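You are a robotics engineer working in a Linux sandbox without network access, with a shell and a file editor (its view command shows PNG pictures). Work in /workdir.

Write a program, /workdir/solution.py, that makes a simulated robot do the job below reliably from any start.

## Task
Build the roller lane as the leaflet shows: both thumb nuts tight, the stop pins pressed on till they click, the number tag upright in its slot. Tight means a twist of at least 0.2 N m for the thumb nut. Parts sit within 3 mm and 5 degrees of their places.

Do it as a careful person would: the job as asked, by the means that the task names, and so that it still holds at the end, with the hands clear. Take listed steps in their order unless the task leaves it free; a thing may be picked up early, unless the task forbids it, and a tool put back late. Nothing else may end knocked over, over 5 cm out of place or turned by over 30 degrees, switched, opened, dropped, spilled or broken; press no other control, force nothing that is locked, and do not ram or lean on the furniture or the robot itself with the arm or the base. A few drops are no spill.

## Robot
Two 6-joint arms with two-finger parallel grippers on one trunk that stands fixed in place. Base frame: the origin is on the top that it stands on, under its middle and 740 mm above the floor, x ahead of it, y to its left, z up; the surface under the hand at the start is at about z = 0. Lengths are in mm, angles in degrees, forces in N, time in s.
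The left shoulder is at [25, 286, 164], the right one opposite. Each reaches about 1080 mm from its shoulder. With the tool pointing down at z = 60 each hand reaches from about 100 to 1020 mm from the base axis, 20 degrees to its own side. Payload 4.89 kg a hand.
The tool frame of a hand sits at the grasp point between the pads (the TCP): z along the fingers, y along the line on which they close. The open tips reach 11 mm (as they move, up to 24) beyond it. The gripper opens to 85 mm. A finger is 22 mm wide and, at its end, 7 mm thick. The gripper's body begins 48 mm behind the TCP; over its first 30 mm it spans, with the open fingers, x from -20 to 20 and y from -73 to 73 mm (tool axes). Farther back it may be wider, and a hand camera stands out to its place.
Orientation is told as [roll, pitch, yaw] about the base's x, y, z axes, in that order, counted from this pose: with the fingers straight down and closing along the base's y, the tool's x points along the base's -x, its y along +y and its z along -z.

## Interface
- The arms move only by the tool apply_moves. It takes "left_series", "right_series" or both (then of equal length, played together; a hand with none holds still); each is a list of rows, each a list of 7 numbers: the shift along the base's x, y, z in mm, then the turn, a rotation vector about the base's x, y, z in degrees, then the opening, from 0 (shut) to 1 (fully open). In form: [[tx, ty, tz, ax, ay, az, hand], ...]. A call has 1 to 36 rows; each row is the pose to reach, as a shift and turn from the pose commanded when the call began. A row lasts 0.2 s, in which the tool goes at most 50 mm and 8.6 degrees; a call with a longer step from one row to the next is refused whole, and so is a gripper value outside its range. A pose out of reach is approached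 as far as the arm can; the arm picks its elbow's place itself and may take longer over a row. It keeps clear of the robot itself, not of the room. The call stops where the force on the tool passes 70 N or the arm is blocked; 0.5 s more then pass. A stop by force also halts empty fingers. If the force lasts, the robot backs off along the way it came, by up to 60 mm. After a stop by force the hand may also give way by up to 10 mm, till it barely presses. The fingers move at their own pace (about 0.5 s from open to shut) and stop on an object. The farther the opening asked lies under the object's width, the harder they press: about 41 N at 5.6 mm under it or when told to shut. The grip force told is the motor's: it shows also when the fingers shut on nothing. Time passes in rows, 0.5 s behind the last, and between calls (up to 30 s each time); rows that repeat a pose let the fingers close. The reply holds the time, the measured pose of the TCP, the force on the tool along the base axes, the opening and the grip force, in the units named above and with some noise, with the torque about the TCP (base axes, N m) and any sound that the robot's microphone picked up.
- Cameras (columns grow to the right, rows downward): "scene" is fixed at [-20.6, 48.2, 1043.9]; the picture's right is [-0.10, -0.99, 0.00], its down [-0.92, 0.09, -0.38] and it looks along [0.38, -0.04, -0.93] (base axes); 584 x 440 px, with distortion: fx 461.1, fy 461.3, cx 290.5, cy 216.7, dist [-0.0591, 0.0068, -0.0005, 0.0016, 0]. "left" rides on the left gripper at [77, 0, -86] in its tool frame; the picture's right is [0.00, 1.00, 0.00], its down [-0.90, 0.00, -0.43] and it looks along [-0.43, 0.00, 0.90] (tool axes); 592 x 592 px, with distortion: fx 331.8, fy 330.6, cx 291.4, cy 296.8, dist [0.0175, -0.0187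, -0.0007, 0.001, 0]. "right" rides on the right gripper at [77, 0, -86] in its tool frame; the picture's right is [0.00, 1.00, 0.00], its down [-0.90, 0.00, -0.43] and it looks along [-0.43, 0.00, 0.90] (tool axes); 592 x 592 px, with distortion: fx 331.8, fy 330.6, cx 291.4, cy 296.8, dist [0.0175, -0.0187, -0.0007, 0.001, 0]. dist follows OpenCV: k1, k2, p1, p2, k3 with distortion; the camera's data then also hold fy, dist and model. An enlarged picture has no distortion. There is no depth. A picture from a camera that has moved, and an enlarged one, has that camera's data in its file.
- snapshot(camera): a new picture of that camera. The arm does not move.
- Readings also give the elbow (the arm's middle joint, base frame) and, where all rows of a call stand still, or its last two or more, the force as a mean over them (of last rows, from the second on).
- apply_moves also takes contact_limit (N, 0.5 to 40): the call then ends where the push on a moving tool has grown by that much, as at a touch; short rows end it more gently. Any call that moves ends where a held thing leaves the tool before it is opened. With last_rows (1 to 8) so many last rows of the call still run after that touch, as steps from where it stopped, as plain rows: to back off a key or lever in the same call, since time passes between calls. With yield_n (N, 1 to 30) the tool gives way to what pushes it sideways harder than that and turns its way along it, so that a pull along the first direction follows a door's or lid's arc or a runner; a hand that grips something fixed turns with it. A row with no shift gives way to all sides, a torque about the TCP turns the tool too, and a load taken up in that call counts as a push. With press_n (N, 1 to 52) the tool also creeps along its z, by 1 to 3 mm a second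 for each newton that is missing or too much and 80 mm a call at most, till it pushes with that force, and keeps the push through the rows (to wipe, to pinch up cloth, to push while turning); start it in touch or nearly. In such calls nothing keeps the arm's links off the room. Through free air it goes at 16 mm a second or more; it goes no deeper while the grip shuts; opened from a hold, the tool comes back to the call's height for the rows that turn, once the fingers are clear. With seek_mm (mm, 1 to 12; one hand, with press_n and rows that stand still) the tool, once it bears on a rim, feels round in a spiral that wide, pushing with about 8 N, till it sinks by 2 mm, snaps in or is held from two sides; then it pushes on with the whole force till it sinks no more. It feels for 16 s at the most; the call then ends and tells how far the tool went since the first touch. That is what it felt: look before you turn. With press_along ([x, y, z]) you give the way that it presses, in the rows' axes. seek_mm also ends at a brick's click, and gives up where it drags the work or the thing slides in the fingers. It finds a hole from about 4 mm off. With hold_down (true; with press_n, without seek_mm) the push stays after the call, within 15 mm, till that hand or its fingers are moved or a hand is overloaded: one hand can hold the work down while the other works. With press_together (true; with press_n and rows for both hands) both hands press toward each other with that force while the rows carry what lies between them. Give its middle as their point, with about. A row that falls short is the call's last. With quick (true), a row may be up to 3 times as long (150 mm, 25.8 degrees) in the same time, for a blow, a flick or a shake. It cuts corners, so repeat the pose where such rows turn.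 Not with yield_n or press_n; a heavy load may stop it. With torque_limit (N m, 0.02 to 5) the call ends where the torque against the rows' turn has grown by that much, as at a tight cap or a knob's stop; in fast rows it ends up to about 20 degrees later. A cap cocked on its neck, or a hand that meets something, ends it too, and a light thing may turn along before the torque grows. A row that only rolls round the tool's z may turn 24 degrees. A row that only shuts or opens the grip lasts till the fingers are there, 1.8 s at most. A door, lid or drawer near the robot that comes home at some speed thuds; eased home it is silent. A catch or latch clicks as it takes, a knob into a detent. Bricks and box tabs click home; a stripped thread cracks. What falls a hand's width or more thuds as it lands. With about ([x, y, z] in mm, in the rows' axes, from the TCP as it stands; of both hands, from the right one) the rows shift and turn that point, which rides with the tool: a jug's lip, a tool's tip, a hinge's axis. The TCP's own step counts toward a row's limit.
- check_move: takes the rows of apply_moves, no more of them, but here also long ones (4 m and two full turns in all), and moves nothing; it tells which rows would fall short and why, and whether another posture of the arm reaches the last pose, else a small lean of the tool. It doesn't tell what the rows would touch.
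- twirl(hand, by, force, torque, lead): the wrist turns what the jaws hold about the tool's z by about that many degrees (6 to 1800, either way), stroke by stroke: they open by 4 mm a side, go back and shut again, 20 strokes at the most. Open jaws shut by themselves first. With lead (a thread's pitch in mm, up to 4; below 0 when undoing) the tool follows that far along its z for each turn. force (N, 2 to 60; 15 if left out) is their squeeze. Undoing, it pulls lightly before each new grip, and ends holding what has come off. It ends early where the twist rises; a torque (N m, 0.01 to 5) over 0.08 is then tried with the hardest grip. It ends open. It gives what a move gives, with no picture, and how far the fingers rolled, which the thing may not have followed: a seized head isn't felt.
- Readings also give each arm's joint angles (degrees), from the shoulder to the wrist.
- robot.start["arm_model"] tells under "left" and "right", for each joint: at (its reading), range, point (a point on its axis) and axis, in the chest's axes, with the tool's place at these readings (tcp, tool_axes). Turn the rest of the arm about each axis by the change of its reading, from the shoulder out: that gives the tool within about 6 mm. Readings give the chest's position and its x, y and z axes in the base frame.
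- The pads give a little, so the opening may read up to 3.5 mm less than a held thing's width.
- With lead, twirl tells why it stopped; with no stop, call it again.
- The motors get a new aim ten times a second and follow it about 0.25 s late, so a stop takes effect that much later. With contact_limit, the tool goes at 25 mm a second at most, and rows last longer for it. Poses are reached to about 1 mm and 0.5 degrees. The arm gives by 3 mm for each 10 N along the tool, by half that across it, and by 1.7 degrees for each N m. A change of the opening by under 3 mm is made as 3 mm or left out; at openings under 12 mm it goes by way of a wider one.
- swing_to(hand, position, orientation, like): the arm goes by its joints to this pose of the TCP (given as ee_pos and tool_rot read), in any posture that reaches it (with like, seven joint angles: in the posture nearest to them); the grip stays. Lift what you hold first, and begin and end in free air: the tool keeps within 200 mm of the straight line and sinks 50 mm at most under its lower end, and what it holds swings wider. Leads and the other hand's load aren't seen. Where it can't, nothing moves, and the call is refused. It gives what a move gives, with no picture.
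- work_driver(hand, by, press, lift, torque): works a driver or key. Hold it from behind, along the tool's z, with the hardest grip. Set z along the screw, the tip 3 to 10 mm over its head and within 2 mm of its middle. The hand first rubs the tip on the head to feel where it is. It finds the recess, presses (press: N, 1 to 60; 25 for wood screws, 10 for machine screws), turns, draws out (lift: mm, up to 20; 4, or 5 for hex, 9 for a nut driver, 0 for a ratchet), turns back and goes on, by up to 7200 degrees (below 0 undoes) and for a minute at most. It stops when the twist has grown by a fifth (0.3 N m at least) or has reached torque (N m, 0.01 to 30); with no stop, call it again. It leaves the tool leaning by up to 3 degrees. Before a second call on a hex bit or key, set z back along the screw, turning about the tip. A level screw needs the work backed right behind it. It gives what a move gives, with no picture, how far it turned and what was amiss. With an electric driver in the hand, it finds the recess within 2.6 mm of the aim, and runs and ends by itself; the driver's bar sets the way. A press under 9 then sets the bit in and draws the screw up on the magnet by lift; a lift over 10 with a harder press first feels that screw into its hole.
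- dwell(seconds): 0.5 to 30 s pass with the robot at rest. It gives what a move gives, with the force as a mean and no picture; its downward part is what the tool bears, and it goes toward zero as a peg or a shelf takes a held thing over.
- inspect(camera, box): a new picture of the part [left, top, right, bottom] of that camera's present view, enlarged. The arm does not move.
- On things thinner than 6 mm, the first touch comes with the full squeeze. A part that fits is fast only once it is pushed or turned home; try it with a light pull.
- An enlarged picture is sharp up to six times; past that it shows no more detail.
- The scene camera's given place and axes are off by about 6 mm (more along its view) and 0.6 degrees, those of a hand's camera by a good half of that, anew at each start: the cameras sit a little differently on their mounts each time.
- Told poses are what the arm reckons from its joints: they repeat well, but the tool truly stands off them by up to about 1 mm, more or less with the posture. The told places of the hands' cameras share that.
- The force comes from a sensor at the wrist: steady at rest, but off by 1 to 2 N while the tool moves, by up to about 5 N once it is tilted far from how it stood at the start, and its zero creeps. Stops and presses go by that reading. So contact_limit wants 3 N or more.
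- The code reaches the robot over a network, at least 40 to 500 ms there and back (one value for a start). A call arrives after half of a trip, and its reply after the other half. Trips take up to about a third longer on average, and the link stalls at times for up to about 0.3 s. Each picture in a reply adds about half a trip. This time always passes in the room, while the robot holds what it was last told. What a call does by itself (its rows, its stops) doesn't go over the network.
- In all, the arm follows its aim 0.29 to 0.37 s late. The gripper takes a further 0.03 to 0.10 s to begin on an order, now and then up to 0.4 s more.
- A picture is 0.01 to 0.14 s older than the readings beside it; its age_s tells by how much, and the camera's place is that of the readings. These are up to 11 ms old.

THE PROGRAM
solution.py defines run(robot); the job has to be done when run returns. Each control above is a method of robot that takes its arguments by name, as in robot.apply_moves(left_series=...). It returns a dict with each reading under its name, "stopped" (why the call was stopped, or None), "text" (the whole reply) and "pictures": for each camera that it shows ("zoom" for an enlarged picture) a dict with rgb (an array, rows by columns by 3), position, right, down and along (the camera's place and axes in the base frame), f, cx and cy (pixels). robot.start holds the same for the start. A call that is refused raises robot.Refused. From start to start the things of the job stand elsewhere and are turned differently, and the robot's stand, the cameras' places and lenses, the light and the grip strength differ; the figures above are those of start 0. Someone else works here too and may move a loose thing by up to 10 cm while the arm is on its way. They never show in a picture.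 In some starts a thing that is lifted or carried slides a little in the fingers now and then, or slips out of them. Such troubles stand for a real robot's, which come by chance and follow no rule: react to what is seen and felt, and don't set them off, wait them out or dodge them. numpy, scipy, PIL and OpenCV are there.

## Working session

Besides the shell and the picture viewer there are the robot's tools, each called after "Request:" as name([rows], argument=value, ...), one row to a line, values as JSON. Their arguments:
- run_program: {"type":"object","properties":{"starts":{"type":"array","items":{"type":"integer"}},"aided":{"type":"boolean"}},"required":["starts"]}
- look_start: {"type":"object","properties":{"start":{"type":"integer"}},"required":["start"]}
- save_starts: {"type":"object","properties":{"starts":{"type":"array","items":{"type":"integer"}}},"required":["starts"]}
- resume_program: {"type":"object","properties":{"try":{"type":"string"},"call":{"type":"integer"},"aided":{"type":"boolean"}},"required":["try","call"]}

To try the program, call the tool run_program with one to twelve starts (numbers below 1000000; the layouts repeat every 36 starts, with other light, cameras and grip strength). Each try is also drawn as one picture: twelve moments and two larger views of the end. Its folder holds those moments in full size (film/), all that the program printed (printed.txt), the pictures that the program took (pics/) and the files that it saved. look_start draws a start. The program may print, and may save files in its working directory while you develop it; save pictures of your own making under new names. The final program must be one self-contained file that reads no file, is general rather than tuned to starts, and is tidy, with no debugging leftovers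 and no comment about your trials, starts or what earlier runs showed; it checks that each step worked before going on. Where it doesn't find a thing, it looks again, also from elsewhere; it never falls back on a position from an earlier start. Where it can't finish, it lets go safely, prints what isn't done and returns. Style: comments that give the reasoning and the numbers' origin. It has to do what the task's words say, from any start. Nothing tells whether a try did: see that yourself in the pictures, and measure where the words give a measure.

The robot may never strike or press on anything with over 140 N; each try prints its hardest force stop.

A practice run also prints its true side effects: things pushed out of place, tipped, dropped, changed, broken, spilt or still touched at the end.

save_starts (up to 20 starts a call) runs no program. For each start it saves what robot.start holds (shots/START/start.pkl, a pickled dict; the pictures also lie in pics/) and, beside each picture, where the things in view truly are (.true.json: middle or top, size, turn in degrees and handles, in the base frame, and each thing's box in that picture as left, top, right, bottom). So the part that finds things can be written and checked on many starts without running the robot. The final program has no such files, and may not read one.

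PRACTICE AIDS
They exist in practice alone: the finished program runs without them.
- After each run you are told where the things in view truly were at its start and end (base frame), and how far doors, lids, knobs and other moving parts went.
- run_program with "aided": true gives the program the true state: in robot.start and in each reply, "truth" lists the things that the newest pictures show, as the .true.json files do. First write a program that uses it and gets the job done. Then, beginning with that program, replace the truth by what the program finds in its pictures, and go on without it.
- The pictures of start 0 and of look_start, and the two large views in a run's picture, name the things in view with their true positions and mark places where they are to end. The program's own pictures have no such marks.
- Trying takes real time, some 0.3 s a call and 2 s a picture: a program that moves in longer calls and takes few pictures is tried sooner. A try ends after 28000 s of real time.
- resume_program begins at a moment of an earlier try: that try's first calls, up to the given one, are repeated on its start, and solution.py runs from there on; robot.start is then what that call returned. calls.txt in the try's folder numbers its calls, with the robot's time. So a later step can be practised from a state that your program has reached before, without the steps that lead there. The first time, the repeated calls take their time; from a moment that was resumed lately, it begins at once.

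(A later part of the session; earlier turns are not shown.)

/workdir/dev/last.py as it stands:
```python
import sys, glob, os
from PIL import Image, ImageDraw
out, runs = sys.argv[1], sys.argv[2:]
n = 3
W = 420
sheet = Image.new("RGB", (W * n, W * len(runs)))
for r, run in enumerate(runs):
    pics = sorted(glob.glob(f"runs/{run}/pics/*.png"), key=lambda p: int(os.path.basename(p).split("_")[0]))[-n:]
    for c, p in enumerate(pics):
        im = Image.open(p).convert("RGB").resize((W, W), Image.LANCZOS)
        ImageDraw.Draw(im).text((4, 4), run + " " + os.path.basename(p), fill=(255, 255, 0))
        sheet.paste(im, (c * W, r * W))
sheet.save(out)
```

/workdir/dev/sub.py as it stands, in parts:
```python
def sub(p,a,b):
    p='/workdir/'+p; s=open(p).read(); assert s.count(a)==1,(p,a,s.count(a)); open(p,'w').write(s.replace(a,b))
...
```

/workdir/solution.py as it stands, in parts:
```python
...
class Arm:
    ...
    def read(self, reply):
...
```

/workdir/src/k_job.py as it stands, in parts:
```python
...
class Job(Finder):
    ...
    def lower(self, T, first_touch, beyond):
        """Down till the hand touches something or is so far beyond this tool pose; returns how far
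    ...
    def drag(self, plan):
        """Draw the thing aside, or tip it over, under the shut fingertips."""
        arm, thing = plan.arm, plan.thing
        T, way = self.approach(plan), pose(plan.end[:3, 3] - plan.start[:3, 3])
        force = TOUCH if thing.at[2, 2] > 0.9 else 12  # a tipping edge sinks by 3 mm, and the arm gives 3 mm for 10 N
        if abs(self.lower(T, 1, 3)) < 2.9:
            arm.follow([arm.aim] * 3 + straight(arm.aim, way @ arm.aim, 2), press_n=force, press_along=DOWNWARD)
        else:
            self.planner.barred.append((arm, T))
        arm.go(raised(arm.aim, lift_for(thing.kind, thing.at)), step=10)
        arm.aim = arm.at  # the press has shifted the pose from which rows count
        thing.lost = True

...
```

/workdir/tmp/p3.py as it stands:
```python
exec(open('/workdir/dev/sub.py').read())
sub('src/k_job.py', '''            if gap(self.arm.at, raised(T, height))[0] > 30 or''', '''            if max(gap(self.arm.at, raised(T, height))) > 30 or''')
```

```bash
cd /workdir && for d in runs/076_*; do echo $d; grep -E -B1 "\] drag " $d/notes.txt | grep -v "^--" | cut -c1-110; done; echo; cat runs/0[3-7]*/notes.txt | grep -E -B1 "\] drag " | grep -o "lower proud [-0-9.]*" | awk '{print $3}' | sort -n | tr '\n' ' '
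```

```text
runs/076_start13
  [76 211s] lower proud 3.34 off [ 0.46 -0.24] deg 0.19 touch 0N
  [77 214s] drag [-14.     0.17   0.  ]
  [89 261s] lower proud 2.92 off [ 0.55 -0.1 ] deg 0.37 touch 0N
  [90 264s] drag [ -4.09 -13.39   0.  ]
  [127 382s] lower proud 2.21 off [-0.23  0.17] deg 0.41 touch 1N
  [129 388s] drag [  2.82 -13.71  -0.  ]
  [196 548s] lower proud 13.32 off [-0.49  0.24] deg 0.51 touch 1N
  [197 551s] drag [13.93 -1.37  0.  ]
  [210 595s] lower proud 13.2 off [-0.24 -0.39] deg 0.25 touch 1N
  [211 598s] drag [13.98 -0.8   0.  ]
  [222 635s] lower proud 12.77 off [0.28 0.58] deg 0.24 touch 1N
  [223 637s] drag [13.98  0.81  0.  ]
runs/076_start21
  [59 177s] lower proud 2.56 off [-0.22 -0.92] deg 0.15 touch 1N
  [61 183s] drag [13.85 -2.04 -0.  ]
  [154 449s] lower proud 3.03 off [-0.71 -0.17] deg 0.05 touch -0N
  [155 452s] drag [  0.85 -13.97  -0.34]
  [167 494s] lower proud 2.39 off [ 0.21 -0.12] deg 0.26 touch 1N
  [169 500s] drag [  1.24 -13.94   0.  ]
  [236 673s] lower proud 2.37 off [0.25 0.26] deg 0.15 touch 1N
  [238 679s] drag [13.98 -0.8   0.  ]

-2.92 -0.14 -0.06 0.89 0.9 1.06 1.14 1.48 1.54 1.71 1.72 1.73 1.73 1.74 1.74 1.77 1.84 1.84 1.89 1.9 1.94 1.95 1.97 2.06 2.13 2.15 2.17 2.21 2.25 2.28 2.3 2.37 2.39 2.43 2.44 2.53 2.56 2.56 2.6 2.62 2.68 2.78 2.8 2.9 2.9 2.91 2.92 3.03 3.34 3.44 8.24 12.77 13.2 13.32 
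```

```bash
cd /workdir && python3 - <<'E'
exec(open('/workdir/dev/sub.py').read())
sub('src/k_job.py','''        if abs(self.lower(T, 1, 3)) < 2.9:
''','''        if -2.9 < self.lower(T, 1, 3) < 5:  # its top is met about 2 mm early; a touch higher up is something else
''')
E
./build.sh final; diff solution.py tmp/solution_final_v12.py; awk 'length>120' solution.py; cp solution.py tmp/solution_final_v13.py
```

```text
1986c1986
<         if -2.9 < self.lower(T, 1, 3) < 5:  # its top is met about 2 mm early; a touch higher up is something else
---
>         if abs(self.lower(T, 1, 3)) < 2.9:
```

Request:
run_program(starts=[217,218,219,220,221,222])

```text
start 217: the program ran to its end; ended at 1139 s after 487 calls; force stops 0; side effects: none; picture: runs/077_start217/film.png
truly, at the start (base frame, mm): lane frame middle [312.0, -22.0, 33.0], turned -89.0 degrees; tag reader middle [412.0, 379.0, 8.0], turned -135.0 degrees; lane roller middle [307.0, -248.0, 24.0], turned -96.0 degrees; brake roller middle [288.0, -415.0, 24.0], turned -96.0 degrees; lane roller middle [302.0, -289.0, 24.0], turned -96.0 degrees; lane roller middle [298.0, -331.0, 24.0], turned -96.0 degrees; lane roller middle [293.0, -373.0, 24.0], turned -96.0 degrees; lane roller middle [284.0, -456.0, 24.0], turned -96.0 degrees; guide rail middle [409.0, 41.0, 7.0], turned -89.0 degrees; guide rail middle [442.0, 19.0, 7.0], turned -91.0 degrees; stop bar middle [412.0, 208.0, 6.0], turned -92.0 degrees; number tag middle [294.0, 290.0, 24.0], turned -35.0 degrees; thumb nut middle [138.0, -26.0, 9.0], turned -138.0 degrees; stop pin middle [118.0, 100.0, 11.0], turned -176.0 degrees; thumb nut middle [475.0, 265.0, 9.0], turned -153.0 degrees; stop pin middle [218.0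, 412.0, 11.0], turned -50.0 degrees
truly, at the end (base frame, mm): lane frame middle [311.0, -22.0, 33.0], turned -89.0 degrees; tag reader middle [311.0, -49.0, 15.0], turned 90.0 degrees; lane roller middle [312.0, -26.0, 35.0], turned -90.0 degrees; brake roller middle [311.0, 20.0, 35.0], turned -89.0 degrees; lane roller middle [310.0, 65.0, 35.0], turned -89.0 degrees; lane roller middle [313.0, -118.0, 35.0], turned -89.0 degrees; lane roller middle [313.0, -165.0, 35.0], turned -89.0 degrees; lane roller middle [312.0, -72.0, 35.0], turned -89.0 degrees; guide rail middle [375.0, -48.0, 47.0], turned -89.0 degrees; guide rail middle [247.0, -50.0, 47.0], turned -89.0 degrees; stop bar middle [310.0, 109.0, 36.0], turned -89.0 degrees; number tag middle [310.0, 144.0, 34.0], turned -179.0 degrees; thumb nut middle [247.0, -50.0, 62.0], turned -109.0 degrees; stop pin middle [284.0, 108.0, 53.0], turned 159.0 degrees; thumb nut middle [375.0, -49.0, 62.0], turned 178.0 degrees; stop pin middle [336.0, 109.0, 53.0], turned -151.0 degrees
The lane is built.

start 218: the program ran to its end; ended at 1200 s after 466 calls; force stops 0; side effects: none; picture: runs/077_start218/film.png
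truly, at the start (base frame, mm): lane frame middle [296.0, -295.0, 33.0], turned -88.0 degrees; tag reader middle [407.0, -70.0, 8.0], turned 145.0 degrees; lane roller middle [293.0, -594.0, 24.0], turned -109.0 degrees; brake roller middle [240.0, -753.0, 24.0], turned -109.0 degrees; lane roller middle [280.0, -633.0, 24.0], turned -109.0 degrees; lane roller middle [267.0, -673.0, 24.0], turned -109.0 degrees; lane roller middle [253.0, -713.0, 24.0], turned -109.0 degrees; lane roller middle [227.0, -793.0, 24.0], turned -109.0 degrees; guide rail middle [409.0, -408.0, 7.0], turned -91.0 degrees; guide rail middle [465.0, -257.0, 7.0], turned 90.0 degrees; stop bar middle [580.0, 94.0, 6.0], turned -99.0 degrees; number tag middle [175.0, -71.0, 24.0], turned -19.0 degrees; thumb nut middle [222.0, 50.0, 9.0], turned -111.0 degrees; stop pin middle [420.0, 4.0, 11.0], turned 70.0 degrees; thumb nut middle [315.0, -3.0, 9.0], turned 107.0 degrees; roller holder middle [260.0, -694.0, 14.0], turned -109.0 degrees
truly, at the end (base frame, mm): lane frame middle [296.0, -295.0, 33.0], turned -88.0 degrees; tag reader middle [297.0, -322.0, 15.0], turned 92.0 degrees; lane roller middle [297.0, -299.0, 35.0], turned -88.0 degrees; brake roller middle [295.0, -253.0, 35.0], turned -88.0 degrees; lane roller middle [298.0, -345.0, 35.0], turned -89.0 degrees; lane roller middle [298.0, -391.0, 35.0], turned -88.0 degrees; lane roller middle [300.0, -437.0, 35.0], turned -88.0 degrees; lane roller middle [293.0, -207.0, 35.0], turned -88.0 degrees; guide rail middle [360.0, -320.0, 47.0], turned -88.0 degrees; guide rail middle [232.0, -324.0, 47.0], turned 91.0 degrees; stop bar middle [291.0, -165.0, 36.0], turned -88.0 degrees; number tag middle [290.0, -128.0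, 34.0], turned 2.0 degrees; thumb nut middle [233.0, -324.0, 62.0], turned -98.0 degrees; stop pin middle [318.0, -163.0, 53.0], turned 51.0 degrees; thumb nut middle [361.0, -320.0, 62.0], turned 126.0 degrees; stop pin middle [266.0, -165.0, 53.0], turned -139.0 degrees
thumb nut: the fingers shut to 0 mm
The lane is built.

start 219: the program ran to its end; ended at 1170 s after 461 calls; force stops 0; side effects: none; picture: runs/077_start219/film.png
truly, at the start (base frame, mm): lane frame middle [292.0, 105.0, 33.0], turned -85.0 degrees; tag reader middle [358.0, 418.0, 8.0], turned -176.0 degrees; lane roller middle [374.0, -146.0, 24.0], turned -96.0 degrees; brake roller middle [355.0, -313.0, 24.0], turned -96.0 degrees; lane roller middle [369.0, -188.0, 24.0], turned -96.0 degrees; lane roller middle [364.0, -229.0, 24.0], turned -96.0 degrees; lane roller middle [360.0, -271.0, 24.0], turned -96.0 degrees; lane roller middle [350.0, -355.0, 24.0], turned -96.0 degrees; guide rail middle [406.0, 101.0, 7.0], turned -90.0 degrees; guide rail middle [436.0, 41.0, 7.0], turned -90.0 degrees; stop bar middle [447.0, 284.0, 6.0], turned 177.0 degrees; number tag middle [147.0, 300.0, 24.0], turned -4.0 degrees; thumb nut middle [422.0, 409.0, 9.0], turned -157.0 degrees; stop pin middle [233.0, 353.0, 11.0], turned 180.0 degrees; thumb nut middle [505.0, 339.0, 9.0], turned -164.0 degrees; stop pin middle [273.0, 368.0, 11.0], turned 61.0 degrees
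truly, at the end (base frame, mm): lane frame middle [292.0, 105.0, 33.0], turned -85.0 degrees; tag reader middle [294.0, 78.0, 15.0], turned 95.0 degrees; lane roller middle [301.0, 9.0, 35.0], turned -85.0 degrees; brake roller middle [288.0, 147.0, 35.0], turned -85.0 degrees; lane roller middle [305.0, -37.0, 35.0], turned 95.0 degrees; lane roller middle [297.0, 55.0, 35.0], turned -85.0 degrees; lane roller middle [292.0, 101.0, 35.0], turned -85.0 degrees; lane roller middle [283.0, 192.0, 35.0], turned -84.0 degrees; guide rail middle [230.0, 72.0, 47.0], turned -85.0 degrees; guide rail middle [358.0, 84.0, 47.0], turned -85.0 degrees; stop bar middle [280.0, 235.0, 36.0], turned -84.0 degrees; number tag middle [277.0, 271.0, 34.0], turned -175.0 degrees; thumb nut middle [358.0, 84.0, 62.0], turned -157.0 degrees; stop pin middle [305.0, 237.0, 53.0], turned 178.0 degrees; thumb nut middle [230.0, 72.0, 62.0], turned -123.0 degrees; stop pin middle [254.0, 233.0, 53.0], turned 88.0 degrees
lane roller: it slipped out of the fingers
The lane is built.

start 220: the program ran to its end; ended at 1546 s after 515 calls; force stops 0; side effects: none; picture: runs/077_start220/film.png
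truly, at the start (base frame, mm): lane frame middle [161.0, -232.0, 33.0], turned 160.0 degrees; tag reader middle [185.0, -48.0, 8.0], turned -10.0 degrees; lane roller middle [389.0, -446.0, 24.0], turned -115.0 degrees; brake roller middle [319.0, -599.0, 24.0], turned -115.0 degrees; lane roller middle [372.0, -485.0, 24.0], turned -115.0 degrees; lane roller middle [354.0, -523.0, 24.0], turned -115.0 degrees; lane roller middle [337.0, -561.0, 24.0], turned -115.0 degrees; lane roller middle [302.0, -637.0, 24.0], turned -115.0 degrees; guide rail middle [415.0, -233.0, 7.0], turned -85.0 degrees; guide rail middle [467.0, -221.0, 7.0], turned -95.0 degrees; stop bar middle [262.0, 185.0, 6.0], turned -50.0 degrees; number tag middle [375.0, 70.0, 24.0], turned 27.0 degrees; thumb nut middle [285.0, 110.0, 9.0], turned -167.0 degrees; stop pin middle [452.0, 30.0, 11.0], turned 96.0 degrees; thumb nut middle [524.0, 45.0, 9.0], turned -156.0 degrees; stop pin middle [392.0, 134.0, 11.0], turned 81.0 degrees
truly, at the end (base frame, mm): lane frame middle [161.0, -232.0, 33.0], turned 160.0 degrees; tag reader middle [135.0, -223.0, 15.0], turned 160.0 degrees; lane roller middle [157.0, -229.0, 35.0], turned -20.0 degrees; brake roller middle [201.0, -245.0, 35.0], turned -20.0 degrees; lane roller middle [28.0, -182.0, 35.0], turned -20.0 degrees; lane roller middle [71.0, -198.0, 35.0], turned -20.0 degrees; lane roller middle [114.0, -214.0, 35.0], turned -20.0 degrees; lane roller middle [244.0, -261.0, 35.0], turned -20.0 degrees; guide rail middle [114.0, -282.0, 47.0], turned -20.0 degrees; guide rail middle [157.0, -162.0, 47.0], turned 160.0 degrees; stop bar middle [284.0, -277.0, 36.0], turned 160.0 degrees; number tag middle [318.0, -288.0, 34.0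], turned -110.0 degrees; thumb nut middle [157.0, -162.0, 62.0], turned -165.0 degrees; stop pin middle [293.0, -252.0, 53.0], turned 48.0 degrees; thumb nut middle [114.0, -282.0, 62.0], turned 148.0 degrees; stop pin middle [275.0, -301.0, 53.0], turned 47.0 degrees
guide rail: the fingers didn't get down beside it
stop pin: it slipped out of the fingers
The lane is built.

start 221: the program ran to its end; ended at 1201 s after 515 calls; force stops 0; side effects: none; picture: runs/077_start221/film.png
truly, at the start (base frame, mm): lane frame middle [185.0, -192.0, 33.0], turned 168.0 degrees; tag reader middle [208.0, 59.0, 8.0], turned 130.0 degrees; lane roller middle [393.0, -394.0, 24.0], turned -101.0 degrees; brake roller middle [360.0, -559.0, 24.0], turned -101.0 degrees; lane roller middle [385.0, -435.0, 24.0], turned -101.0 degrees; lane roller middle [376.0, -476.0, 24.0], turned -101.0 degrees; lane roller middle [368.0, -518.0, 24.0], turned -101.0 degrees; lane roller middle [352.0, -600.0, 24.0], turned -101.0 degrees; guide rail middle [409.0, -133.0, 7.0], turned -85.0 degrees; guide rail middle [467.0, -187.0, 7.0], turned -86.0 degrees; stop bar middle [452.0, 137.0, 6.0], turned 159.0 degrees; number tag middle [321.0, 176.0, 24.0], turned -35.0 degrees; thumb nut middle [231.0, -2.0, 9.0], turned 67.0 degrees; stop pin middle [512.0, 103.0, 11.0], turned 118.0 degrees; thumb nut middle [455.0, 273.0, 9.0], turned -23.0 degrees; stop pin middle [478.0, 220.0, 11.0], turned -120.0 degrees
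truly, at the end (base frame, mm): lane frame middle [185.0, -192.0, 33.0], turned 168.0 degrees; tag reader middle [158.0, -186.0, 15.0], turned 168.0 degrees; lane roller middle [181.0, -190.0, 35.0], turned -13.0 degrees; brake roller middle [225.0, -200.0, 35.0], turned -12.0 degrees; lane roller middle [136.0, -180.0, 35.0], turned -12.0 degrees; lane roller middle [91.0, -170.0, 35.0], turned -12.0 degrees; lane roller middle [46.0, -160.0, 35.0], turned -12.0 degrees; lane roller middle [270.0, -210.0, 35.0], turned -12.0 degrees; guide rail middle [172.0, -124.0, 47.0], turned 168.0 degrees; guide rail middle [144.0, -249.0, 47.0], turned -13.0 degrees; stop bar middle [312.0, -220.0, 36.0], turned 167.0 degrees; number tag middle [347.0, -227.0, 34.0], turned -103.0 degrees; thumb nut middle [144.0, -248.0, 62.0], turned 67.0 degrees; stop pin middle [307.0, -245.0, 53.0], turned 75.0 degrees; thumb nut middle [172.0, -123.0, 62.0], turned -52.0 degrees; stop pin middle [318.0, -194.0, 53.0], turned -170.0 degrees
The lane is built.

start 222: the program ran to its end; ended at 986 s after 428 calls; force stops 0; side effects: none; picture: runs/077_start222/film.png
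truly, at the start (base frame, mm): lane frame middle [222.0, -10.0, 33.0], turned -106.0 degrees; tag reader middle [397.0, 263.0, 8.0], turned 171.0 degrees; lane roller middle [289.0, -255.0, 24.0], turned -86.0 degrees; brake roller middle [300.0, -423.0, 24.0], turned -86.0 degrees; lane roller middle [291.0, -297.0, 24.0], turned -86.0 degrees; lane roller middle [294.0, -339.0, 24.0], turned -86.0 degrees; lane roller middle [297.0, -381.0, 24.0], turned -86.0 degrees; lane roller middle [302.0, -465.0, 24.0], turned -86.0 degrees; guide rail middle [392.0, -46.0, 7.0], turned 100.0 degrees; guide rail middle [456.0, 33.0, 7.0], turned -85.0 degrees; stop bar middle [409.0, 373.0, 6.0], turned 25.0 degrees; number tag middle [325.0, 226.0, 24.0], turned -3.0 degrees; thumb nut middle [265.0, 336.0, 9.0], turned -9.0 degrees; stop pin middle [331.0, 423.0, 11.0], turned 104.0 degrees; thumb nut middle [273.0, 425.0, 9.0], turned -2.0 degrees; stop pin middle [483.0, 290.0, 11.0], turned -3.0 degrees
truly, at the end (base frame, mm): lane frame middle [222.0, -10.0, 33.0], turned -106.0 degrees; tag reader middle [214.0, -36.0, 15.0], turned 74.0 degrees; lane roller middle [246.0, 74.0, 35.0], turned -106.0 degrees; brake roller middle [233.0, 30.0, 35.0], turned -106.0 degrees; lane roller middle [209.0, -59.0, 35.0], turned -106.0 degrees; lane roller middle [197.0, -103.0, 35.0], turned -105.0 degrees; lane roller middle [184.0, -147.0, 35.0], turned -105.0 degrees; lane roller middle [221.0, -14.0, 35.0], turned -106.0 degrees; guide rail middle [276.0, -54.0, 47.0], turned 74.0 degrees; guide rail middle [153.0, -19.0, 47.0], turned -105.0 degrees; stop bar middle [258.0, 115.0, 36.0], turned -106.0 degrees; number tag middle [267.0, 151.0, 34.0], turned -15.0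 degrees; thumb nut middle [153.0, -19.0, 62.0], turned 21.0 degrees; stop pin middle [232.0, 123.0, 53.0], turned 103.0 degrees; thumb nut middle [276.0, -54.0, 62.0], turned 12.0 degrees; stop pin middle [282.0, 109.0, 53.0], turned 11.0 degrees
The lane is built.
```

Request:
run_program(starts=[223,224,225,226,227,228])

```text
start 223: the program ran to its end; ended at 1022 s after 431 calls; force stops 0; side effects: none; picture: runs/078_start223/film.png
truly, at the start (base frame, mm): lane frame middle [327.0, 95.0, 33.0], turned -89.0 degrees; tag reader middle [335.0, 483.0, 8.0], turned 170.0 degrees; lane roller middle [280.0, -210.0, 24.0], turned -60.0 degrees; brake roller middle [364.0, -356.0, 24.0], turned -60.0 degrees; lane roller middle [301.0, -247.0, 24.0], turned -60.0 degrees; lane roller middle [322.0, -283.0, 24.0], turned -60.0 degrees; lane roller middle [343.0, -320.0, 24.0], turned -60.0 degrees; lane roller middle [385.0, -392.0, 24.0], turned -60.0 degrees; guide rail middle [500.0, 367.0, 7.0], turned -91.0 degrees; guide rail middle [472.0, 31.0, 7.0], turned 90.0 degrees; stop bar middle [410.0, 368.0, 6.0], turned -88.0 degrees; number tag middle [308.0, 356.0, 24.0], turned 21.0 degrees; thumb nut middle [125.0, 145.0, 9.0], turned -58.0 degrees; stop pin middle [472.0, 194.0, 11.0], turned -23.0 degrees; thumb nut middle [111.0, 258.0, 9.0], turned 4.0 degrees; stop pin middle [398.0, 509.0, 11.0], turned -53.0 degrees
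truly, at the end (base frame, mm): lane frame middle [326.0, 94.0, 33.0], turned -89.0 degrees; tag reader middle [326.0, 67.0, 15.0], turned 91.0 degrees; lane roller middle [326.0, 90.0, 35.0], turned -89.0 degrees; brake roller middle [326.0, 136.0, 35.0], turned -89.0 degrees; lane roller middle [327.0, 44.0, 35.0], turned -89.0 degrees; lane roller middle [326.0, -3.0, 35.0], turned -89.0 degrees; lane roller middle [328.0, -48.0, 35.0], turned -89.0 degrees; lane roller middle [325.0, 182.0, 35.0], turned -89.0 degrees; guide rail middle [390.0, 67.0, 47.0], turned -89.0 degrees; guide rail middle [263.0, 66.0, 47.0], turned 91.0 degrees; stop bar middle [324.0, 225.0, 36.0], turned -89.0 degrees; number tag middle [324.0, 260.0, 34.0], turned 1.0 degrees; thumb nut middle [391.0, 68.0, 62.0], turned -49.0 degrees; stop pin middle [298.0, 224.0, 53.0], turned -7.0 degrees; thumb nut middle [263.0, 66.0, 62.0], turned 16.0 degrees; stop pin middle [350.0, 225.0, 53.0], turned -117.0 degrees
The lane is built.

start 224: the program ran to its end; ended at 1324 s after 575 calls; force stops 0; side effects: none; picture: runs/078_start224/film.png
truly, at the start (base frame, mm): lane frame middle [273.0, 79.0, 33.0], turned -87.0 degrees; tag reader middle [173.0, 460.0, 8.0], turned -166.0 degrees; lane roller middle [348.0, -161.0, 24.0], turned -80.0 degrees; brake roller middle [377.0, -326.0, 24.0], turned -80.0 degrees; lane roller middle [355.0, -202.0, 24.0], turned -80.0 degrees; lane roller middle [363.0, -244.0, 24.0], turned -80.0 degrees; lane roller middle [370.0, -285.0, 24.0], turned -80.0 degrees; lane roller middle [385.0, -368.0, 24.0], turned -80.0 degrees; guide rail middle [406.0, 134.0, 7.0], turned 85.0 degrees; guide rail middle [455.0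, 163.0, 7.0], turned -94.0 degrees; stop bar middle [462.0, 466.0, 6.0], turned -145.0 degrees; number tag middle [226.0, 380.0, 24.0], turned -13.0 degrees; thumb nut middle [330.0, 413.0, 9.0], turned 176.0 degrees; thumb nut middle [345.0, 520.0, 9.0], turned 109.0 degrees; stop pin middle [367.0, 359.0, 11.0], turned 68.0 degrees; leaflet middle [583.0, 92.0, 133.0], turned -90.0 degrees
truly, at the end (base frame, mm): lane frame middle [272.0, 80.0, 33.0], turned -87.0 degrees; tag reader middle [274.0, 52.0, 15.0], turned 93.0 degrees; lane roller middle [273.0, 75.0, 35.0], turned -87.0 degrees; brake roller middle [270.0, 121.0, 35.0], turned -87.0 degrees; lane roller middle [275.0, 30.0, 35.0], turned -87.0 degrees; lane roller middle [278.0, -16.0, 35.0], turned -87.0 degrees; lane roller middle [279.0, -63.0, 35.0], turned -87.0 degrees; lane roller middle [269.0, 167.0, 35.0], turned -87.0 degrees; guide rail middle [210.0, 49.0, 47.0], turned 93.0 degrees; guide rail middle [338.0, 55.0, 47.0], turned -87.0 degrees; stop bar middle [266.0, 210.0, 36.0], turned -88.0 degrees; number tag middle [264.0, 246.0, 34.0], turned -177.0 degrees; thumb nut middle [338.0, 55.0, 62.0], turned 145.0 degrees; stop pin middle [292.0, 211.0, 53.0], turned 129.0 degrees; thumb nut middle [210.0, 49.0, 62.0], turned 50.0 degrees; stop pin middle [240.0, 209.0, 53.0], turned 32.0 degrees
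The lane is built.

start 225: the program ran to its end; ended at 1235 s after 423 calls; force stops 0; side effects: none; picture: runs/078_start225/film.png
truly, at the start (base frame, mm): lane frame middle [232.0, -2.0, 33.0], turned 83.0 degrees; tag reader middle [420.0, 339.0, 8.0], turned 19.0 degrees; lane roller middle [385.0, -274.0, 24.0], turned -80.0 degrees; brake roller middle [414.0, -439.0, 24.0], turned -80.0 degrees; lane roller middle [392.0, -315.0, 24.0], turned -80.0 degrees; lane roller middle [400.0, -357.0, 24.0], turned -80.0 degrees; lane roller middle [407.0, -398.0, 24.0], turned -80.0 degrees; lane roller middle [421.0, -481.0, 24.0], turned -80.0 degrees; guide rail middle [374.0, -26.0, 7.0], turned 84.0 degrees; guide rail middle [461.0, 99.0, 7.0], turned -88.0 degrees; stop bar middle [158.0, 263.0, 6.0], turned -179.0 degrees; number tag middle [262.0, 232.0, 24.0], turned -14.0 degrees; thumb nut middle [259.0, 384.0, 9.0], turned 139.0 degrees; stop pin middle [583.0, 344.0, 11.0], turned 171.0 degrees; thumb nut middle [326.0, 323.0, 9.0], turned 175.0 degrees; stop pin middle [322.0, 259.0, 11.0], turned -118.0 degrees
truly, at the end (base frame, mm): lane frame middle [231.0, -2.0, 33.0], turned 84.0 degrees; tag reader middle [234.0, 25.0, 15.0], turned -96.0 degrees; lane roller middle [232.0, 2.0, 35.0], turned -96.0 degrees; brake roller middle [226.0, -43.0, 35.0], turned -97.0 degrees; lane roller middle [236.0, 48.0, 35.0], turned -97.0 degrees; lane roller middle [242.0, 94.0, 35.0], turned -96.0 degrees; lane roller middle [247.0, 139.0, 35.0], turned -96.0 degrees; lane roller middle [222.0, -89.0, 35.0], turned -96.0 degrees; guide rail middle [297.0, 18.0, 47.0], turned 84.0 degrees; guide rail middle [171.0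, 32.0, 47.0], turned -96.0 degrees; stop bar middle [217.0, -132.0, 36.0], turned 84.0 degrees; number tag middle [213.0, -168.0, 34.0], turned -6.0 degrees; thumb nut middle [170.0, 32.0, 62.0], turned 174.0 degrees; stop pin middle [190.0, -129.0, 53.0], turned 102.0 degrees; thumb nut middle [297.0, 18.0, 62.0], turned -169.0 degrees; stop pin middle [242.0, -135.0, 53.0], turned -141.0 degrees
The lane is built.

start 226: the program ran to its end; ended at 1169 s after 446 calls; force stops 0; side effects: none; picture: runs/078_start226/film.png
truly, at the start (base frame, mm): lane frame middle [211.0, 90.0, 33.0], turned 79.0 degrees; tag reader middle [462.0, 492.0, 8.0], turned 92.0 degrees; lane roller middle [332.0, -159.0, 24.0], turned -97.0 degrees; brake roller middle [312.0, -326.0, 24.0], turned -97.0 degrees; lane roller middle [327.0, -201.0, 24.0], turned -97.0 degrees; lane roller middle [322.0, -243.0, 24.0], turned -97.0 degrees; lane roller middle [317.0, -284.0, 24.0], turned -97.0 degrees; lane roller middle [307.0, -368.0, 24.0], turned -97.0 degrees; guide rail middle [396.0, 73.0, 7.0], turned 74.0 degrees; guide rail middle [475.0, -125.0, 7.0], turned 92.0 degrees; stop bar middle [330.0, 426.0, 6.0], turned 146.0 degrees; number tag middle [311.0, 325.0, 24.0], turned 5.0 degrees; thumb nut middle [478.0, 375.0, 9.0], turned -148.0 degrees; stop pin middle [383.0, 347.0, 11.0], turned -49.0 degrees; thumb nut middle [476.0, 173.0, 9.0], turned -159.0 degrees; stop pin middle [73.0, 220.0, 11.0], turned -97.0 degrees
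truly, at the end (base frame, mm): lane frame middle [210.0, 90.0, 33.0], turned 79.0 degrees; tag reader middle [216.0, 118.0, 15.0], turned 79.0 degrees; lane roller middle [211.0, 95.0, 35.0], turned -101.0 degrees; brake roller middle [202.0, 50.0, 35.0], turned -101.0 degrees; lane roller middle [221.0, 140.0, 35.0], turned -101.0 degrees; lane roller middle [230.0, 185.0, 35.0], turned -101.0 degrees; lane roller middle [239.0, 230.0, 35.0], turned -101.0 degrees; lane roller middle [193.0, 5.0, 35.0], turned -101.0 degrees; guide rail middle [153.0, 129.0, 47.0], turned 79.0 degrees; guide rail middle [278.0, 105.0, 47.0], turned 79.0 degrees; stop bar middle [186.0, -37.0, 36.0], turned 79.0 degrees; number tag middle [178.0, -72.0, 34.0], turned -11.0 degrees; thumb nut middle [153.0, 130.0, 62.0], turned -176.0 degrees; stop pin middle [210.0, -43.0, 53.0], turned -122.0 degrees; thumb nut middle [278.0, 105.0, 62.0], turned -147.0 degrees; stop pin middle [159.0, -32.0, 53.0], turned -120.0 degrees
tag reader: the fingers shut to 0 mm
The lane is built.

start 227: the program ran to its end; ended at 1265 s after 515 calls; force stops 0; side effects: none; picture: runs/078_start227/film.png
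truly, at the start (base frame, mm): lane frame middle [165.0, 63.0, 33.0], turned -90.0 degrees; tag reader middle [308.0, 389.0, 8.0], turned -70.0 degrees; lane roller middle [225.0, -192.0, 24.0], turned -68.0 degrees; brake roller middle [287.0, -348.0, 24.0], turned -68.0 degrees; lane roller middle [241.0, -231.0, 24.0], turned -68.0 degrees; lane roller middle [256.0, -270.0, 24.0], turned -68.0 degrees; lane roller middle [272.0, -309.0, 24.0], turned -68.0 degrees; lane roller middle [303.0, -387.0, 24.0], turned -68.0 degrees; guide rail middle [286.0, 59.0, 7.0], turned -81.0 degrees; guide rail middle [361.0, 20.0, 7.0], turned -93.0 degrees; stop bar middle [500.0, 360.0, 6.0], turned 177.0 degrees; number tag middle [252.0, 298.0, 24.0], turned -13.0 degrees; thumb nut middle [193.0, 374.0, 9.0], turned -156.0 degrees; stop pin middle [416.0, 360.0, 11.0], turned 103.0 degrees; stop pin middle [156.0, 302.0, 11.0], turned -97.0 degrees; leaflet middle [509.0, 8.0, 133.0], turned -93.0 degrees
truly, at the end (base frame, mm): lane frame middle [164.0, 63.0, 33.0], turned -90.0 degrees; tag reader middle [165.0, 35.0, 15.0], turned 91.0 degrees; lane roller middle [165.0, 151.0, 35.0], turned -90.0 degrees; brake roller middle [164.0, 105.0, 35.0], turned -89.0 degrees; lane roller middle [166.0, 13.0, 35.0], turned -89.0 degrees; lane roller middle [166.0, -33.0, 35.0], turned -90.0 degrees; lane roller middle [166.0, -79.0, 35.0], turned -90.0 degrees; lane roller middle [165.0, 59.0, 35.0], turned -90.0 degrees; guide rail middle [229.0, 36.0, 47.0], turned -89.0 degrees; guide rail middle [101.0, 35.0, 47.0], turned -90.0 degrees; stop bar middle [164.0, 193.0, 36.0], turned 91.0 degrees; number tag middle [164.0, 229.0, 34.0], turned 0.0 degrees; thumb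 nut middle [101.0, 35.0, 62.0], turned -142.0 degrees; stop pin middle [138.0, 193.0, 53.0], turned 89.0 degrees; thumb nut middle [229.0, 36.0, 62.0], turned 122.0 degrees; stop pin middle [190.0, 194.0, 53.0], turned -134.0 degrees
tag reader: it slipped out of the fingers
lane roller: it slipped out of the fingers
The lane is built.

start 228: the program ran to its end; ended at 1045 s after 410 calls; force stops 0; side effects: none; picture: runs/078_start228/film.png
truly, at the start (base frame, mm): lane frame middle [221.0, 91.0, 33.0], turned 102.0 degrees; tag reader middle [589.0, 403.0, 8.0], turned -18.0 degrees; lane roller middle [326.0, -150.0, 24.0], turned -102.0 degrees; brake roller middle [290.0, -314.0, 24.0], turned -102.0 degrees; lane roller middle [317.0, -191.0, 24.0], turned -102.0 degrees; lane roller middle [308.0, -232.0, 24.0], turned -102.0 degrees; lane roller middle [299.0, -273.0, 24.0], turned -102.0 degrees; lane roller middle [281.0, -355.0, 24.0], turned -102.0 degrees; guide rail middle [416.0, 80.0, 7.0], turned -91.0 degrees; guide rail middle [454.0, 91.0, 7.0], turned -93.0 degrees; stop bar middle [387.0, 342.0, 6.0], turned -28.0 degrees; number tag middle [299.0, 348.0, 24.0], turned -33.0 degrees; thumb nut middle [478.0, 301.0, 9.0], turned -108.0 degrees; stop pin middle [378.0, 145.0, 11.0], turned -50.0 degrees; thumb nut middle [353.0, 442.0, 9.0], turned -160.0 degrees; stop pin middle [479.0, 447.0, 11.0], turned 138.0 degrees
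truly, at the end (base frame, mm): lane frame middle [220.0, 92.0, 33.0], turned 102.0 degrees; tag reader middle [214.0, 119.0, 15.0], turned -78.0 degrees; lane roller middle [220.0, 97.0, 35.0], turned -78.0 degrees; brake roller middle [229.0, 52.0, 35.0], turned -77.0 degrees; lane roller middle [210.0, 141.0, 35.0], turned -78.0 degrees; lane roller middle [200.0, 187.0, 35.0], turned -78.0 degrees; lane roller middle [189.0, 231.0, 35.0], turned 102.0 degrees; lane roller middle [239.0, 7.0, 35.0], turned -78.0 degrees; guide rail middle [277.0, 133.0, 47.0], turned -78.0 degrees; guide rail middle [152.0, 105.0, 47.0], turned -78.0 degrees; stop bar middle [248.0, -35.0, 36.0], turned -77.0 degrees; number tag middle [255.0, -70.0, 34.0], turned 12.0 degrees; thumb nut middle [152.0, 106.0, 62.0], turned -118.0 degrees; stop pin middle [223.0, -41.0, 53.0], turned -80.0 degrees; thumb nut middle [277.0, 133.0, 62.0], turned 179.0 degrees; stop pin middle [273.0, -30.0, 53.0], turned 73.0 degrees
The lane is built.
```

```bash
cd /workdir && cat > tmp/end217.txt <<'E'
217: lane frame middle [311.0, -22.0, 33.0], turned -89.0 degrees; tag reader middle [311.0, -49.0, 15.0], turned 90.0 degrees; lane roller middle [312.0, -26.0, 35.0], turned -90.0 degrees; brake roller middle [311.0, 20.0, 35.0], turned -89.0 degrees; lane roller middle [310.0, 65.0, 35.0], turned -89.0 degrees; lane roller middle [313.0, -118.0, 35.0], turned -89.0 degrees; lane roller middle [313.0, -165.0, 35.0], turned -89.0 degrees; lane roller middle [312.0, -72.0, 35.0], turned -89.0 degrees; guide rail middle [375.0, -48.0, 47.0], turned -89.0 degrees; guide rail middle [247.0, -50.0, 47.0], turned -89.0 degrees; stop bar middle [310.0, 109.0, 36.0], turned -89.0 degrees; number tag middle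 [310.0, 144.0, 34.0], turned -179.0 degrees; thumb nut middle [247.0, -50.0, 62.0], turned -109.0 degrees; stop pin middle [284.0, 108.0, 53.0], turned 159.0 degrees; thumb nut middle [375.0, -49.0, 62.0], turned 178.0 degrees; stop pin middle [336.0, 109.0, 53.0], turned -151.0 degrees
218: lane frame middle [296.0, -295.0, 33.0], turned -88.0 degrees; tag reader middle [297.0, -322.0, 15.0], turned 92.0 degrees; lane roller middle [297.0, -299.0, 35.0], turned -88.0 degrees; brake roller middle [295.0, -253.0, 35.0], turned -88.0 degrees; lane roller middle [298.0, -345.0, 35.0], turned -89.0 degrees; lane roller middle [298.0, -391.0, 35.0], turned -88.0 degrees; lane roller middle [300.0, -437.0, 35.0], turned -88.0 degrees; lane roller middle [293.0, -207.0, 35.0], turned -88.0 degrees; guide rail middle [360.0, -320.0, 47.0], turned -88.0 degrees; guide rail middle [232.0, -324.0, 47.0], turned 91.0 degrees; stop bar middle [291.0, -165.0, 36.0], turned -88.0 degrees; number tag middle [290.0, -128.0, 34.0], turned 2.0 degrees; thumb nut middle [233.0, -324.0, 62.0], turned -98.0 degrees; stop pin middle [318.0, -163.0, 53.0], turned 51.0 degrees; thumb nut middle [361.0, -320.0, 62.0], turned 126.0 degrees; stop pin middle [266.0, -165.0, 53.0], turned -139.0 degrees
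219: lane frame middle [292.0, 105.0, 33.0], turned -85.0 degrees; tag reader middle [294.0, 78.0, 15.0], turned 95.0 degrees; lane roller middle [301.0, 9.0, 35.0], turned -85.0 degrees; brake roller middle [288.0, 147.0, 35.0], turned -85.0 degrees; lane roller middle [305.0, -37.0, 35.0], turned 95.0 degrees; lane roller middle [297.0, 55.0, 35.0], turned -85.0 degrees; lane roller middle [292.0, 101.0, 35.0], turned -85.0 degrees; lane roller middle [283.0, 192.0, 35.0], turned -84.0 degrees; guide rail middle [230.0, 72.0, 47.0], turned -85.0 degrees; guide rail middle [358.0, 84.0, 47.0], turned -85.0 degrees; stop bar middle [280.0, 235.0, 36.0], turned -84.0 degrees; number tag middle [277.0, 271.0, 34.0], turned -175.0 degrees; thumb nut middle [358.0, 84.0, 62.0], turned -157.0 degrees; stop pin middle [305.0, 237.0, 53.0], turned 178.0 degrees; thumb nut middle [230.0, 72.0, 62.0], turned -123.0 degrees; stop pin middle [254.0, 233.0, 53.0], turned 88.0 degrees
220: lane frame middle [161.0, -232.0, 33.0], turned 160.0 degrees; tag reader middle [135.0, -223.0, 15.0], turned 160.0 degrees; lane roller middle [157.0, -229.0, 35.0], turned -20.0 degrees; brake roller middle [201.0, -245.0, 35.0], turned -20.0 degrees; lane roller middle [28.0, -182.0, 35.0], turned -20.0 degrees; lane roller middle [71.0, -198.0, 35.0], turned -20.0 degrees; lane roller middle [114.0, -214.0, 35.0], turned -20.0 degrees; lane roller middle [244.0, -261.0, 35.0], turned -20.0 degrees; guide rail middle [114.0, -282.0, 47.0], turned -20.0 degrees; guide rail middle [157.0, -162.0, 47.0], turned 160.0 degrees; stop bar middle [284.0, -277.0, 36.0], turned 160.0 degrees; number tag middle [318.0, -288.0, 34.0], turned -110.0 degrees; thumb nut middle [157.0, -162.0, 62.0], turned -165.0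 degrees; stop pin middle [293.0, -252.0, 53.0], turned 48.0 degrees; thumb nut middle [114.0, -282.0, 62.0], turned 148.0 degrees; stop pin middle [275.0, -301.0, 53.0], turned 47.0 degrees
221: lane frame middle [185.0, -192.0, 33.0], turned 168.0 degrees; tag reader middle [158.0, -186.0, 15.0], turned 168.0 degrees; lane roller middle [181.0, -190.0, 35.0], turned -13.0 degrees; brake roller middle [225.0, -200.0, 35.0], turned -12.0 degrees; lane roller middle [136.0, -180.0, 35.0], turned -12.0 degrees; lane roller middle [91.0, -170.0, 35.0], turned -12.0 degrees; lane roller middle [46.0, -160.0, 35.0], turned -12.0 degrees; lane roller middle [270.0, -210.0, 35.0], turned -12.0 degrees; guide rail middle [172.0, -124.0, 47.0], turned 168.0 degrees; guide rail middle [144.0, -249.0, 47.0], turned -13.0 degrees; stop bar middle [312.0, -220.0, 36.0], turned 167.0 degrees; number tag middle [347.0, -227.0, 34.0], turned -103.0 degrees; thumb nut middle [144.0, -248.0, 62.0], turned 67.0 degrees; stop pin middle [307.0, -245.0, 53.0], turned 75.0 degrees; thumb nut middle [172.0, -123.0, 62.0], turned -52.0 degrees; stop pin middle [318.0, -194.0, 53.0], turned -170.0 degrees
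222: lane frame middle [222.0, -10.0, 33.0], turned -106.0 degrees; tag reader middle [214.0, -36.0, 15.0], turned 74.0 degrees; lane roller middle [246.0, 74.0, 35.0], turned -106.0 degrees; brake roller middle [233.0, 30.0, 35.0], turned -106.0 degrees; lane roller middle [209.0, -59.0, 35.0], turned -106.0 degrees; lane roller middle [197.0, -103.0, 35.0], turned -105.0 degrees; lane roller middle [184.0, -147.0, 35.0], turned -105.0 degrees; lane roller middle [221.0, -14.0, 35.0], turned -106.0 degrees; guide rail middle [276.0, -54.0, 47.0], turned 74.0 degrees; guide rail middle [153.0, -19.0, 47.0], turned -105.0 degrees; stop bar middle [258.0, 115.0, 36.0], turned -106.0 degrees; number tag middle [267.0, 151.0, 34.0], turned -15.0 degrees; thumb nut middle [153.0, -19.0, 62.0], turned 21.0 degrees; stop pin middle [232.0, 123.0, 53.0], turned 103.0 degrees; thumb nut middle [276.0, -54.0, 62.0], turned 12.0 degrees; stop pin middle [282.0, 109.0, 53.0], turned 11.0 degrees
223: lane frame middle [326.0, 94.0, 33.0], turned -89.0 degrees; tag reader middle [326.0, 67.0, 15.0], turned 91.0 degrees; lane roller middle [326.0, 90.0, 35.0], turned -89.0 degrees; brake roller middle [326.0, 136.0, 35.0], turned -89.0 degrees; lane roller middle [327.0, 44.0, 35.0], turned -89.0 degrees; lane roller middle [326.0, -3.0, 35.0], turned -89.0 degrees; lane roller middle [328.0, -48.0, 35.0], turned -89.0 degrees; lane roller middle [325.0, 182.0, 35.0], turned -89.0 degrees; guide rail middle [390.0, 67.0, 47.0], turned -89.0 degrees; guide rail middle [263.0, 66.0, 47.0], turned 91.0 degrees; stop bar middle [324.0, 225.0, 36.0], turned -89.0 degrees; number tag middle [324.0, 260.0, 34.0], turned 1.0 degrees; thumb nut middle [391.0, 68.0, 62.0], turned -49.0 degrees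; stop pin middle [298.0, 224.0, 53.0], turned -7.0 degrees; thumb nut middle [263.0, 66.0, 62.0], turned 16.0 degrees; stop pin middle [350.0, 225.0, 53.0], turned -117.0 degrees
224: lane frame middle [272.0, 80.0, 33.0], turned -87.0 degrees; tag reader middle [274.0, 52.0, 15.0], turned 93.0 degrees; lane roller middle [273.0, 75.0, 35.0], turned -87.0 degrees; brake roller middle [270.0, 121.0, 35.0], turned -87.0 degrees; lane roller middle [275.0, 30.0, 35.0], turned -87.0 degrees; lane roller middle [278.0, -16.0, 35.0], turned -87.0 degrees; lane roller middle [279.0, -63.0, 35.0], turned -87.0 degrees; lane roller middle [269.0, 167.0, 35.0], turned -87.0 degrees; guide rail middle [210.0, 49.0, 47.0], turned 93.0 degrees; guide rail middle [338.0, 55.0, 47.0], turned -87.0 degrees; stop bar middle [266.0, 210.0, 36.0], turned -88.0 degrees; number tag middle [264.0, 246.0, 34.0], turned -177.0 degrees; thumb nut middle [338.0, 55.0, 62.0], turned 145.0 degrees; stop pin middle [292.0, 211.0, 53.0], turned 129.0 degrees; thumb nut middle [210.0, 49.0, 62.0], turned 50.0 degrees; stop pin middle [240.0, 209.0, 53.0], turned 32.0 degrees
225: lane frame middle [231.0, -2.0, 33.0], turned 84.0 degrees; tag reader middle [234.0, 25.0, 15.0], turned -96.0 degrees; lane roller middle [232.0, 2.0, 35.0], turned -96.0 degrees; brake roller middle [226.0, -43.0, 35.0], turned -97.0 degrees; lane roller middle [236.0, 48.0, 35.0], turned -97.0 degrees; lane roller middle [242.0, 94.0, 35.0], turned -96.0 degrees; lane roller middle [247.0, 139.0, 35.0], turned -96.0 degrees; lane roller middle [222.0, -89.0, 35.0], turned -96.0 degrees; guide rail middle [297.0, 18.0, 47.0], turned 84.0 degrees; guide rail middle [171.0, 32.0, 47.0], turned -96.0 degrees; stop bar middle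 [217.0, -132.0, 36.0], turned 84.0 degrees; number tag middle [213.0, -168.0, 34.0], turned -6.0 degrees; thumb nut middle [170.0, 32.0, 62.0], turned 174.0 degrees; stop pin middle [190.0, -129.0, 53.0], turned 102.0 degrees; thumb nut middle [297.0, 18.0, 62.0], turned -169.0 degrees; stop pin middle [242.0, -135.0, 53.0], turned -141.0 degrees
226: lane frame middle [210.0, 90.0, 33.0], turned 79.0 degrees; tag reader middle [216.0, 118.0, 15.0], turned 79.0 degrees; lane roller middle [211.0, 95.0, 35.0], turned -101.0 degrees; brake roller middle [202.0, 50.0, 35.0], turned -101.0 degrees; lane roller middle [221.0, 140.0, 35.0], turned -101.0 degrees; lane roller middle [230.0, 185.0, 35.0], turned -101.0 degrees; lane roller middle [239.0, 230.0, 35.0], turned -101.0 degrees; lane roller middle [193.0, 5.0, 35.0], turned -101.0 degrees; guide rail middle [153.0, 129.0, 47.0], turned 79.0 degrees; guide rail middle [278.0, 105.0, 47.0], turned 79.0 degrees; stop bar middle [186.0, -37.0, 36.0], turned 79.0 degrees; number tag middle [178.0, -72.0, 34.0], turned -11.0 degrees; thumb nut middle [153.0, 130.0, 62.0], turned -176.0 degrees; stop pin middle [210.0, -43.0, 53.0], turned -122.0 degrees; thumb nut middle [278.0, 105.0, 62.0], turned -147.0 degrees; stop pin middle [159.0, -32.0, 53.0], turned -120.0 degrees
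227: lane frame middle [164.0, 63.0, 33.0], turned -90.0 degrees; tag reader middle [165.0, 35.0, 15.0], turned 91.0 degrees; lane roller middle [165.0, 151.0, 35.0], turned -90.0 degrees; brake roller middle [164.0, 105.0, 35.0], turned -89.0 degrees; lane roller middle [166.0, 13.0, 35.0], turned -89.0 degrees; lane roller middle [166.0, -33.0, 35.0], turned -90.0 degrees; lane roller middle [166.0, -79.0, 35.0], turned -90.0 degrees; lane roller middle [165.0, 59.0, 35.0], turned -90.0 degrees; guide rail middle [229.0, 36.0, 47.0], turned -89.0 degrees; guide rail middle [101.0, 35.0, 47.0], turned -90.0 degrees; stop bar middle [164.0, 193.0, 36.0], turned 91.0 degrees; number tag middle [164.0, 229.0, 34.0], turned 0.0 degrees; thumb nut middle [101.0, 35.0, 62.0], turned -142.0 degrees; stop pin middle [138.0, 193.0, 53.0], turned 89.0 degrees; thumb nut middle [229.0, 36.0, 62.0], turned 122.0 degrees; stop pin middle [190.0, 194.0, 53.0], turned -134.0 degrees
228: lane frame middle [220.0, 92.0, 33.0], turned 102.0 degrees; tag reader middle [214.0, 119.0, 15.0], turned -78.0 degrees; lane roller middle [220.0, 97.0, 35.0], turned -78.0 degrees; brake roller middle [229.0, 52.0, 35.0], turned -77.0 degrees; lane roller middle [210.0, 141.0, 35.0], turned -78.0 degrees; lane roller middle [200.0, 187.0, 35.0], turned -78.0 degrees; lane roller middle [189.0, 231.0, 35.0], turned 102.0 degrees; lane roller middle [239.0, 7.0, 35.0], turned -78.0 degrees; guide rail middle [277.0, 133.0, 47.0], turned -78.0 degrees; guide rail middle [152.0, 105.0, 47.0], turned -78.0 degrees; stop bar middle [248.0, -35.0, 36.0], turned -77.0 degrees; number tag middle [255.0, -70.0, 34.0], turned 12.0 degrees; thumb nut middle [152.0, 106.0, 62.0], turned -118.0 degrees; stop pin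 middle [223.0, -41.0, 53.0], turned -80.0 degrees; thumb nut middle [277.0, 133.0, 62.0], turned 179.0 degrees; stop pin middle [273.0, -30.0, 53.0], turned 73.0 degrees
E
python3 dev/endcheck.py tmp/end217.txt; python3 dev/last.py tmp/l1.png 077_start217 077_start218 077_start219; python3 dev/last.py tmp/l2.png 077_start220 077_start221 077_start222; python3 dev/last.py tmp/l3.png 078_start223 078_start224 078_start225; python3 dev/last.py tmp/l4.png 078_start226 078_start227 078_start228; cmp solution.py tmp/solution_final_v13.py && echo same
```

```text
217 15 parts; worst 0.9 mm lane roller ; worst turn 0.6
218 15 parts; worst 1.1 mm stop bar ; worst turn 0.8
219 15 parts; worst 0.8 mm stop pin ; worst turn 0.7
220 15 parts; worst 1.1 mm tag reader ; worst turn 0.1
221 15 parts; worst 1.0 mm guide rail ; worst turn 0.5
222 15 parts; worst 1.0 mm stop bar ; worst turn 0.6
223 15 parts; worst 1.5 mm lane roller ; worst turn 0.3
224 15 parts; worst 1.0 mm lane roller ; worst turn 0.8
225 15 parts; worst 0.8 mm thumb nut ; worst turn 0.7
226 15 parts; worst 1.3 mm stop bar ; worst turn 0.4
227 15 parts; worst 1.2 mm lane roller ; worst turn 0.6
228 15 parts; worst 1.0 mm lane roller ; worst turn 0.7
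same
```

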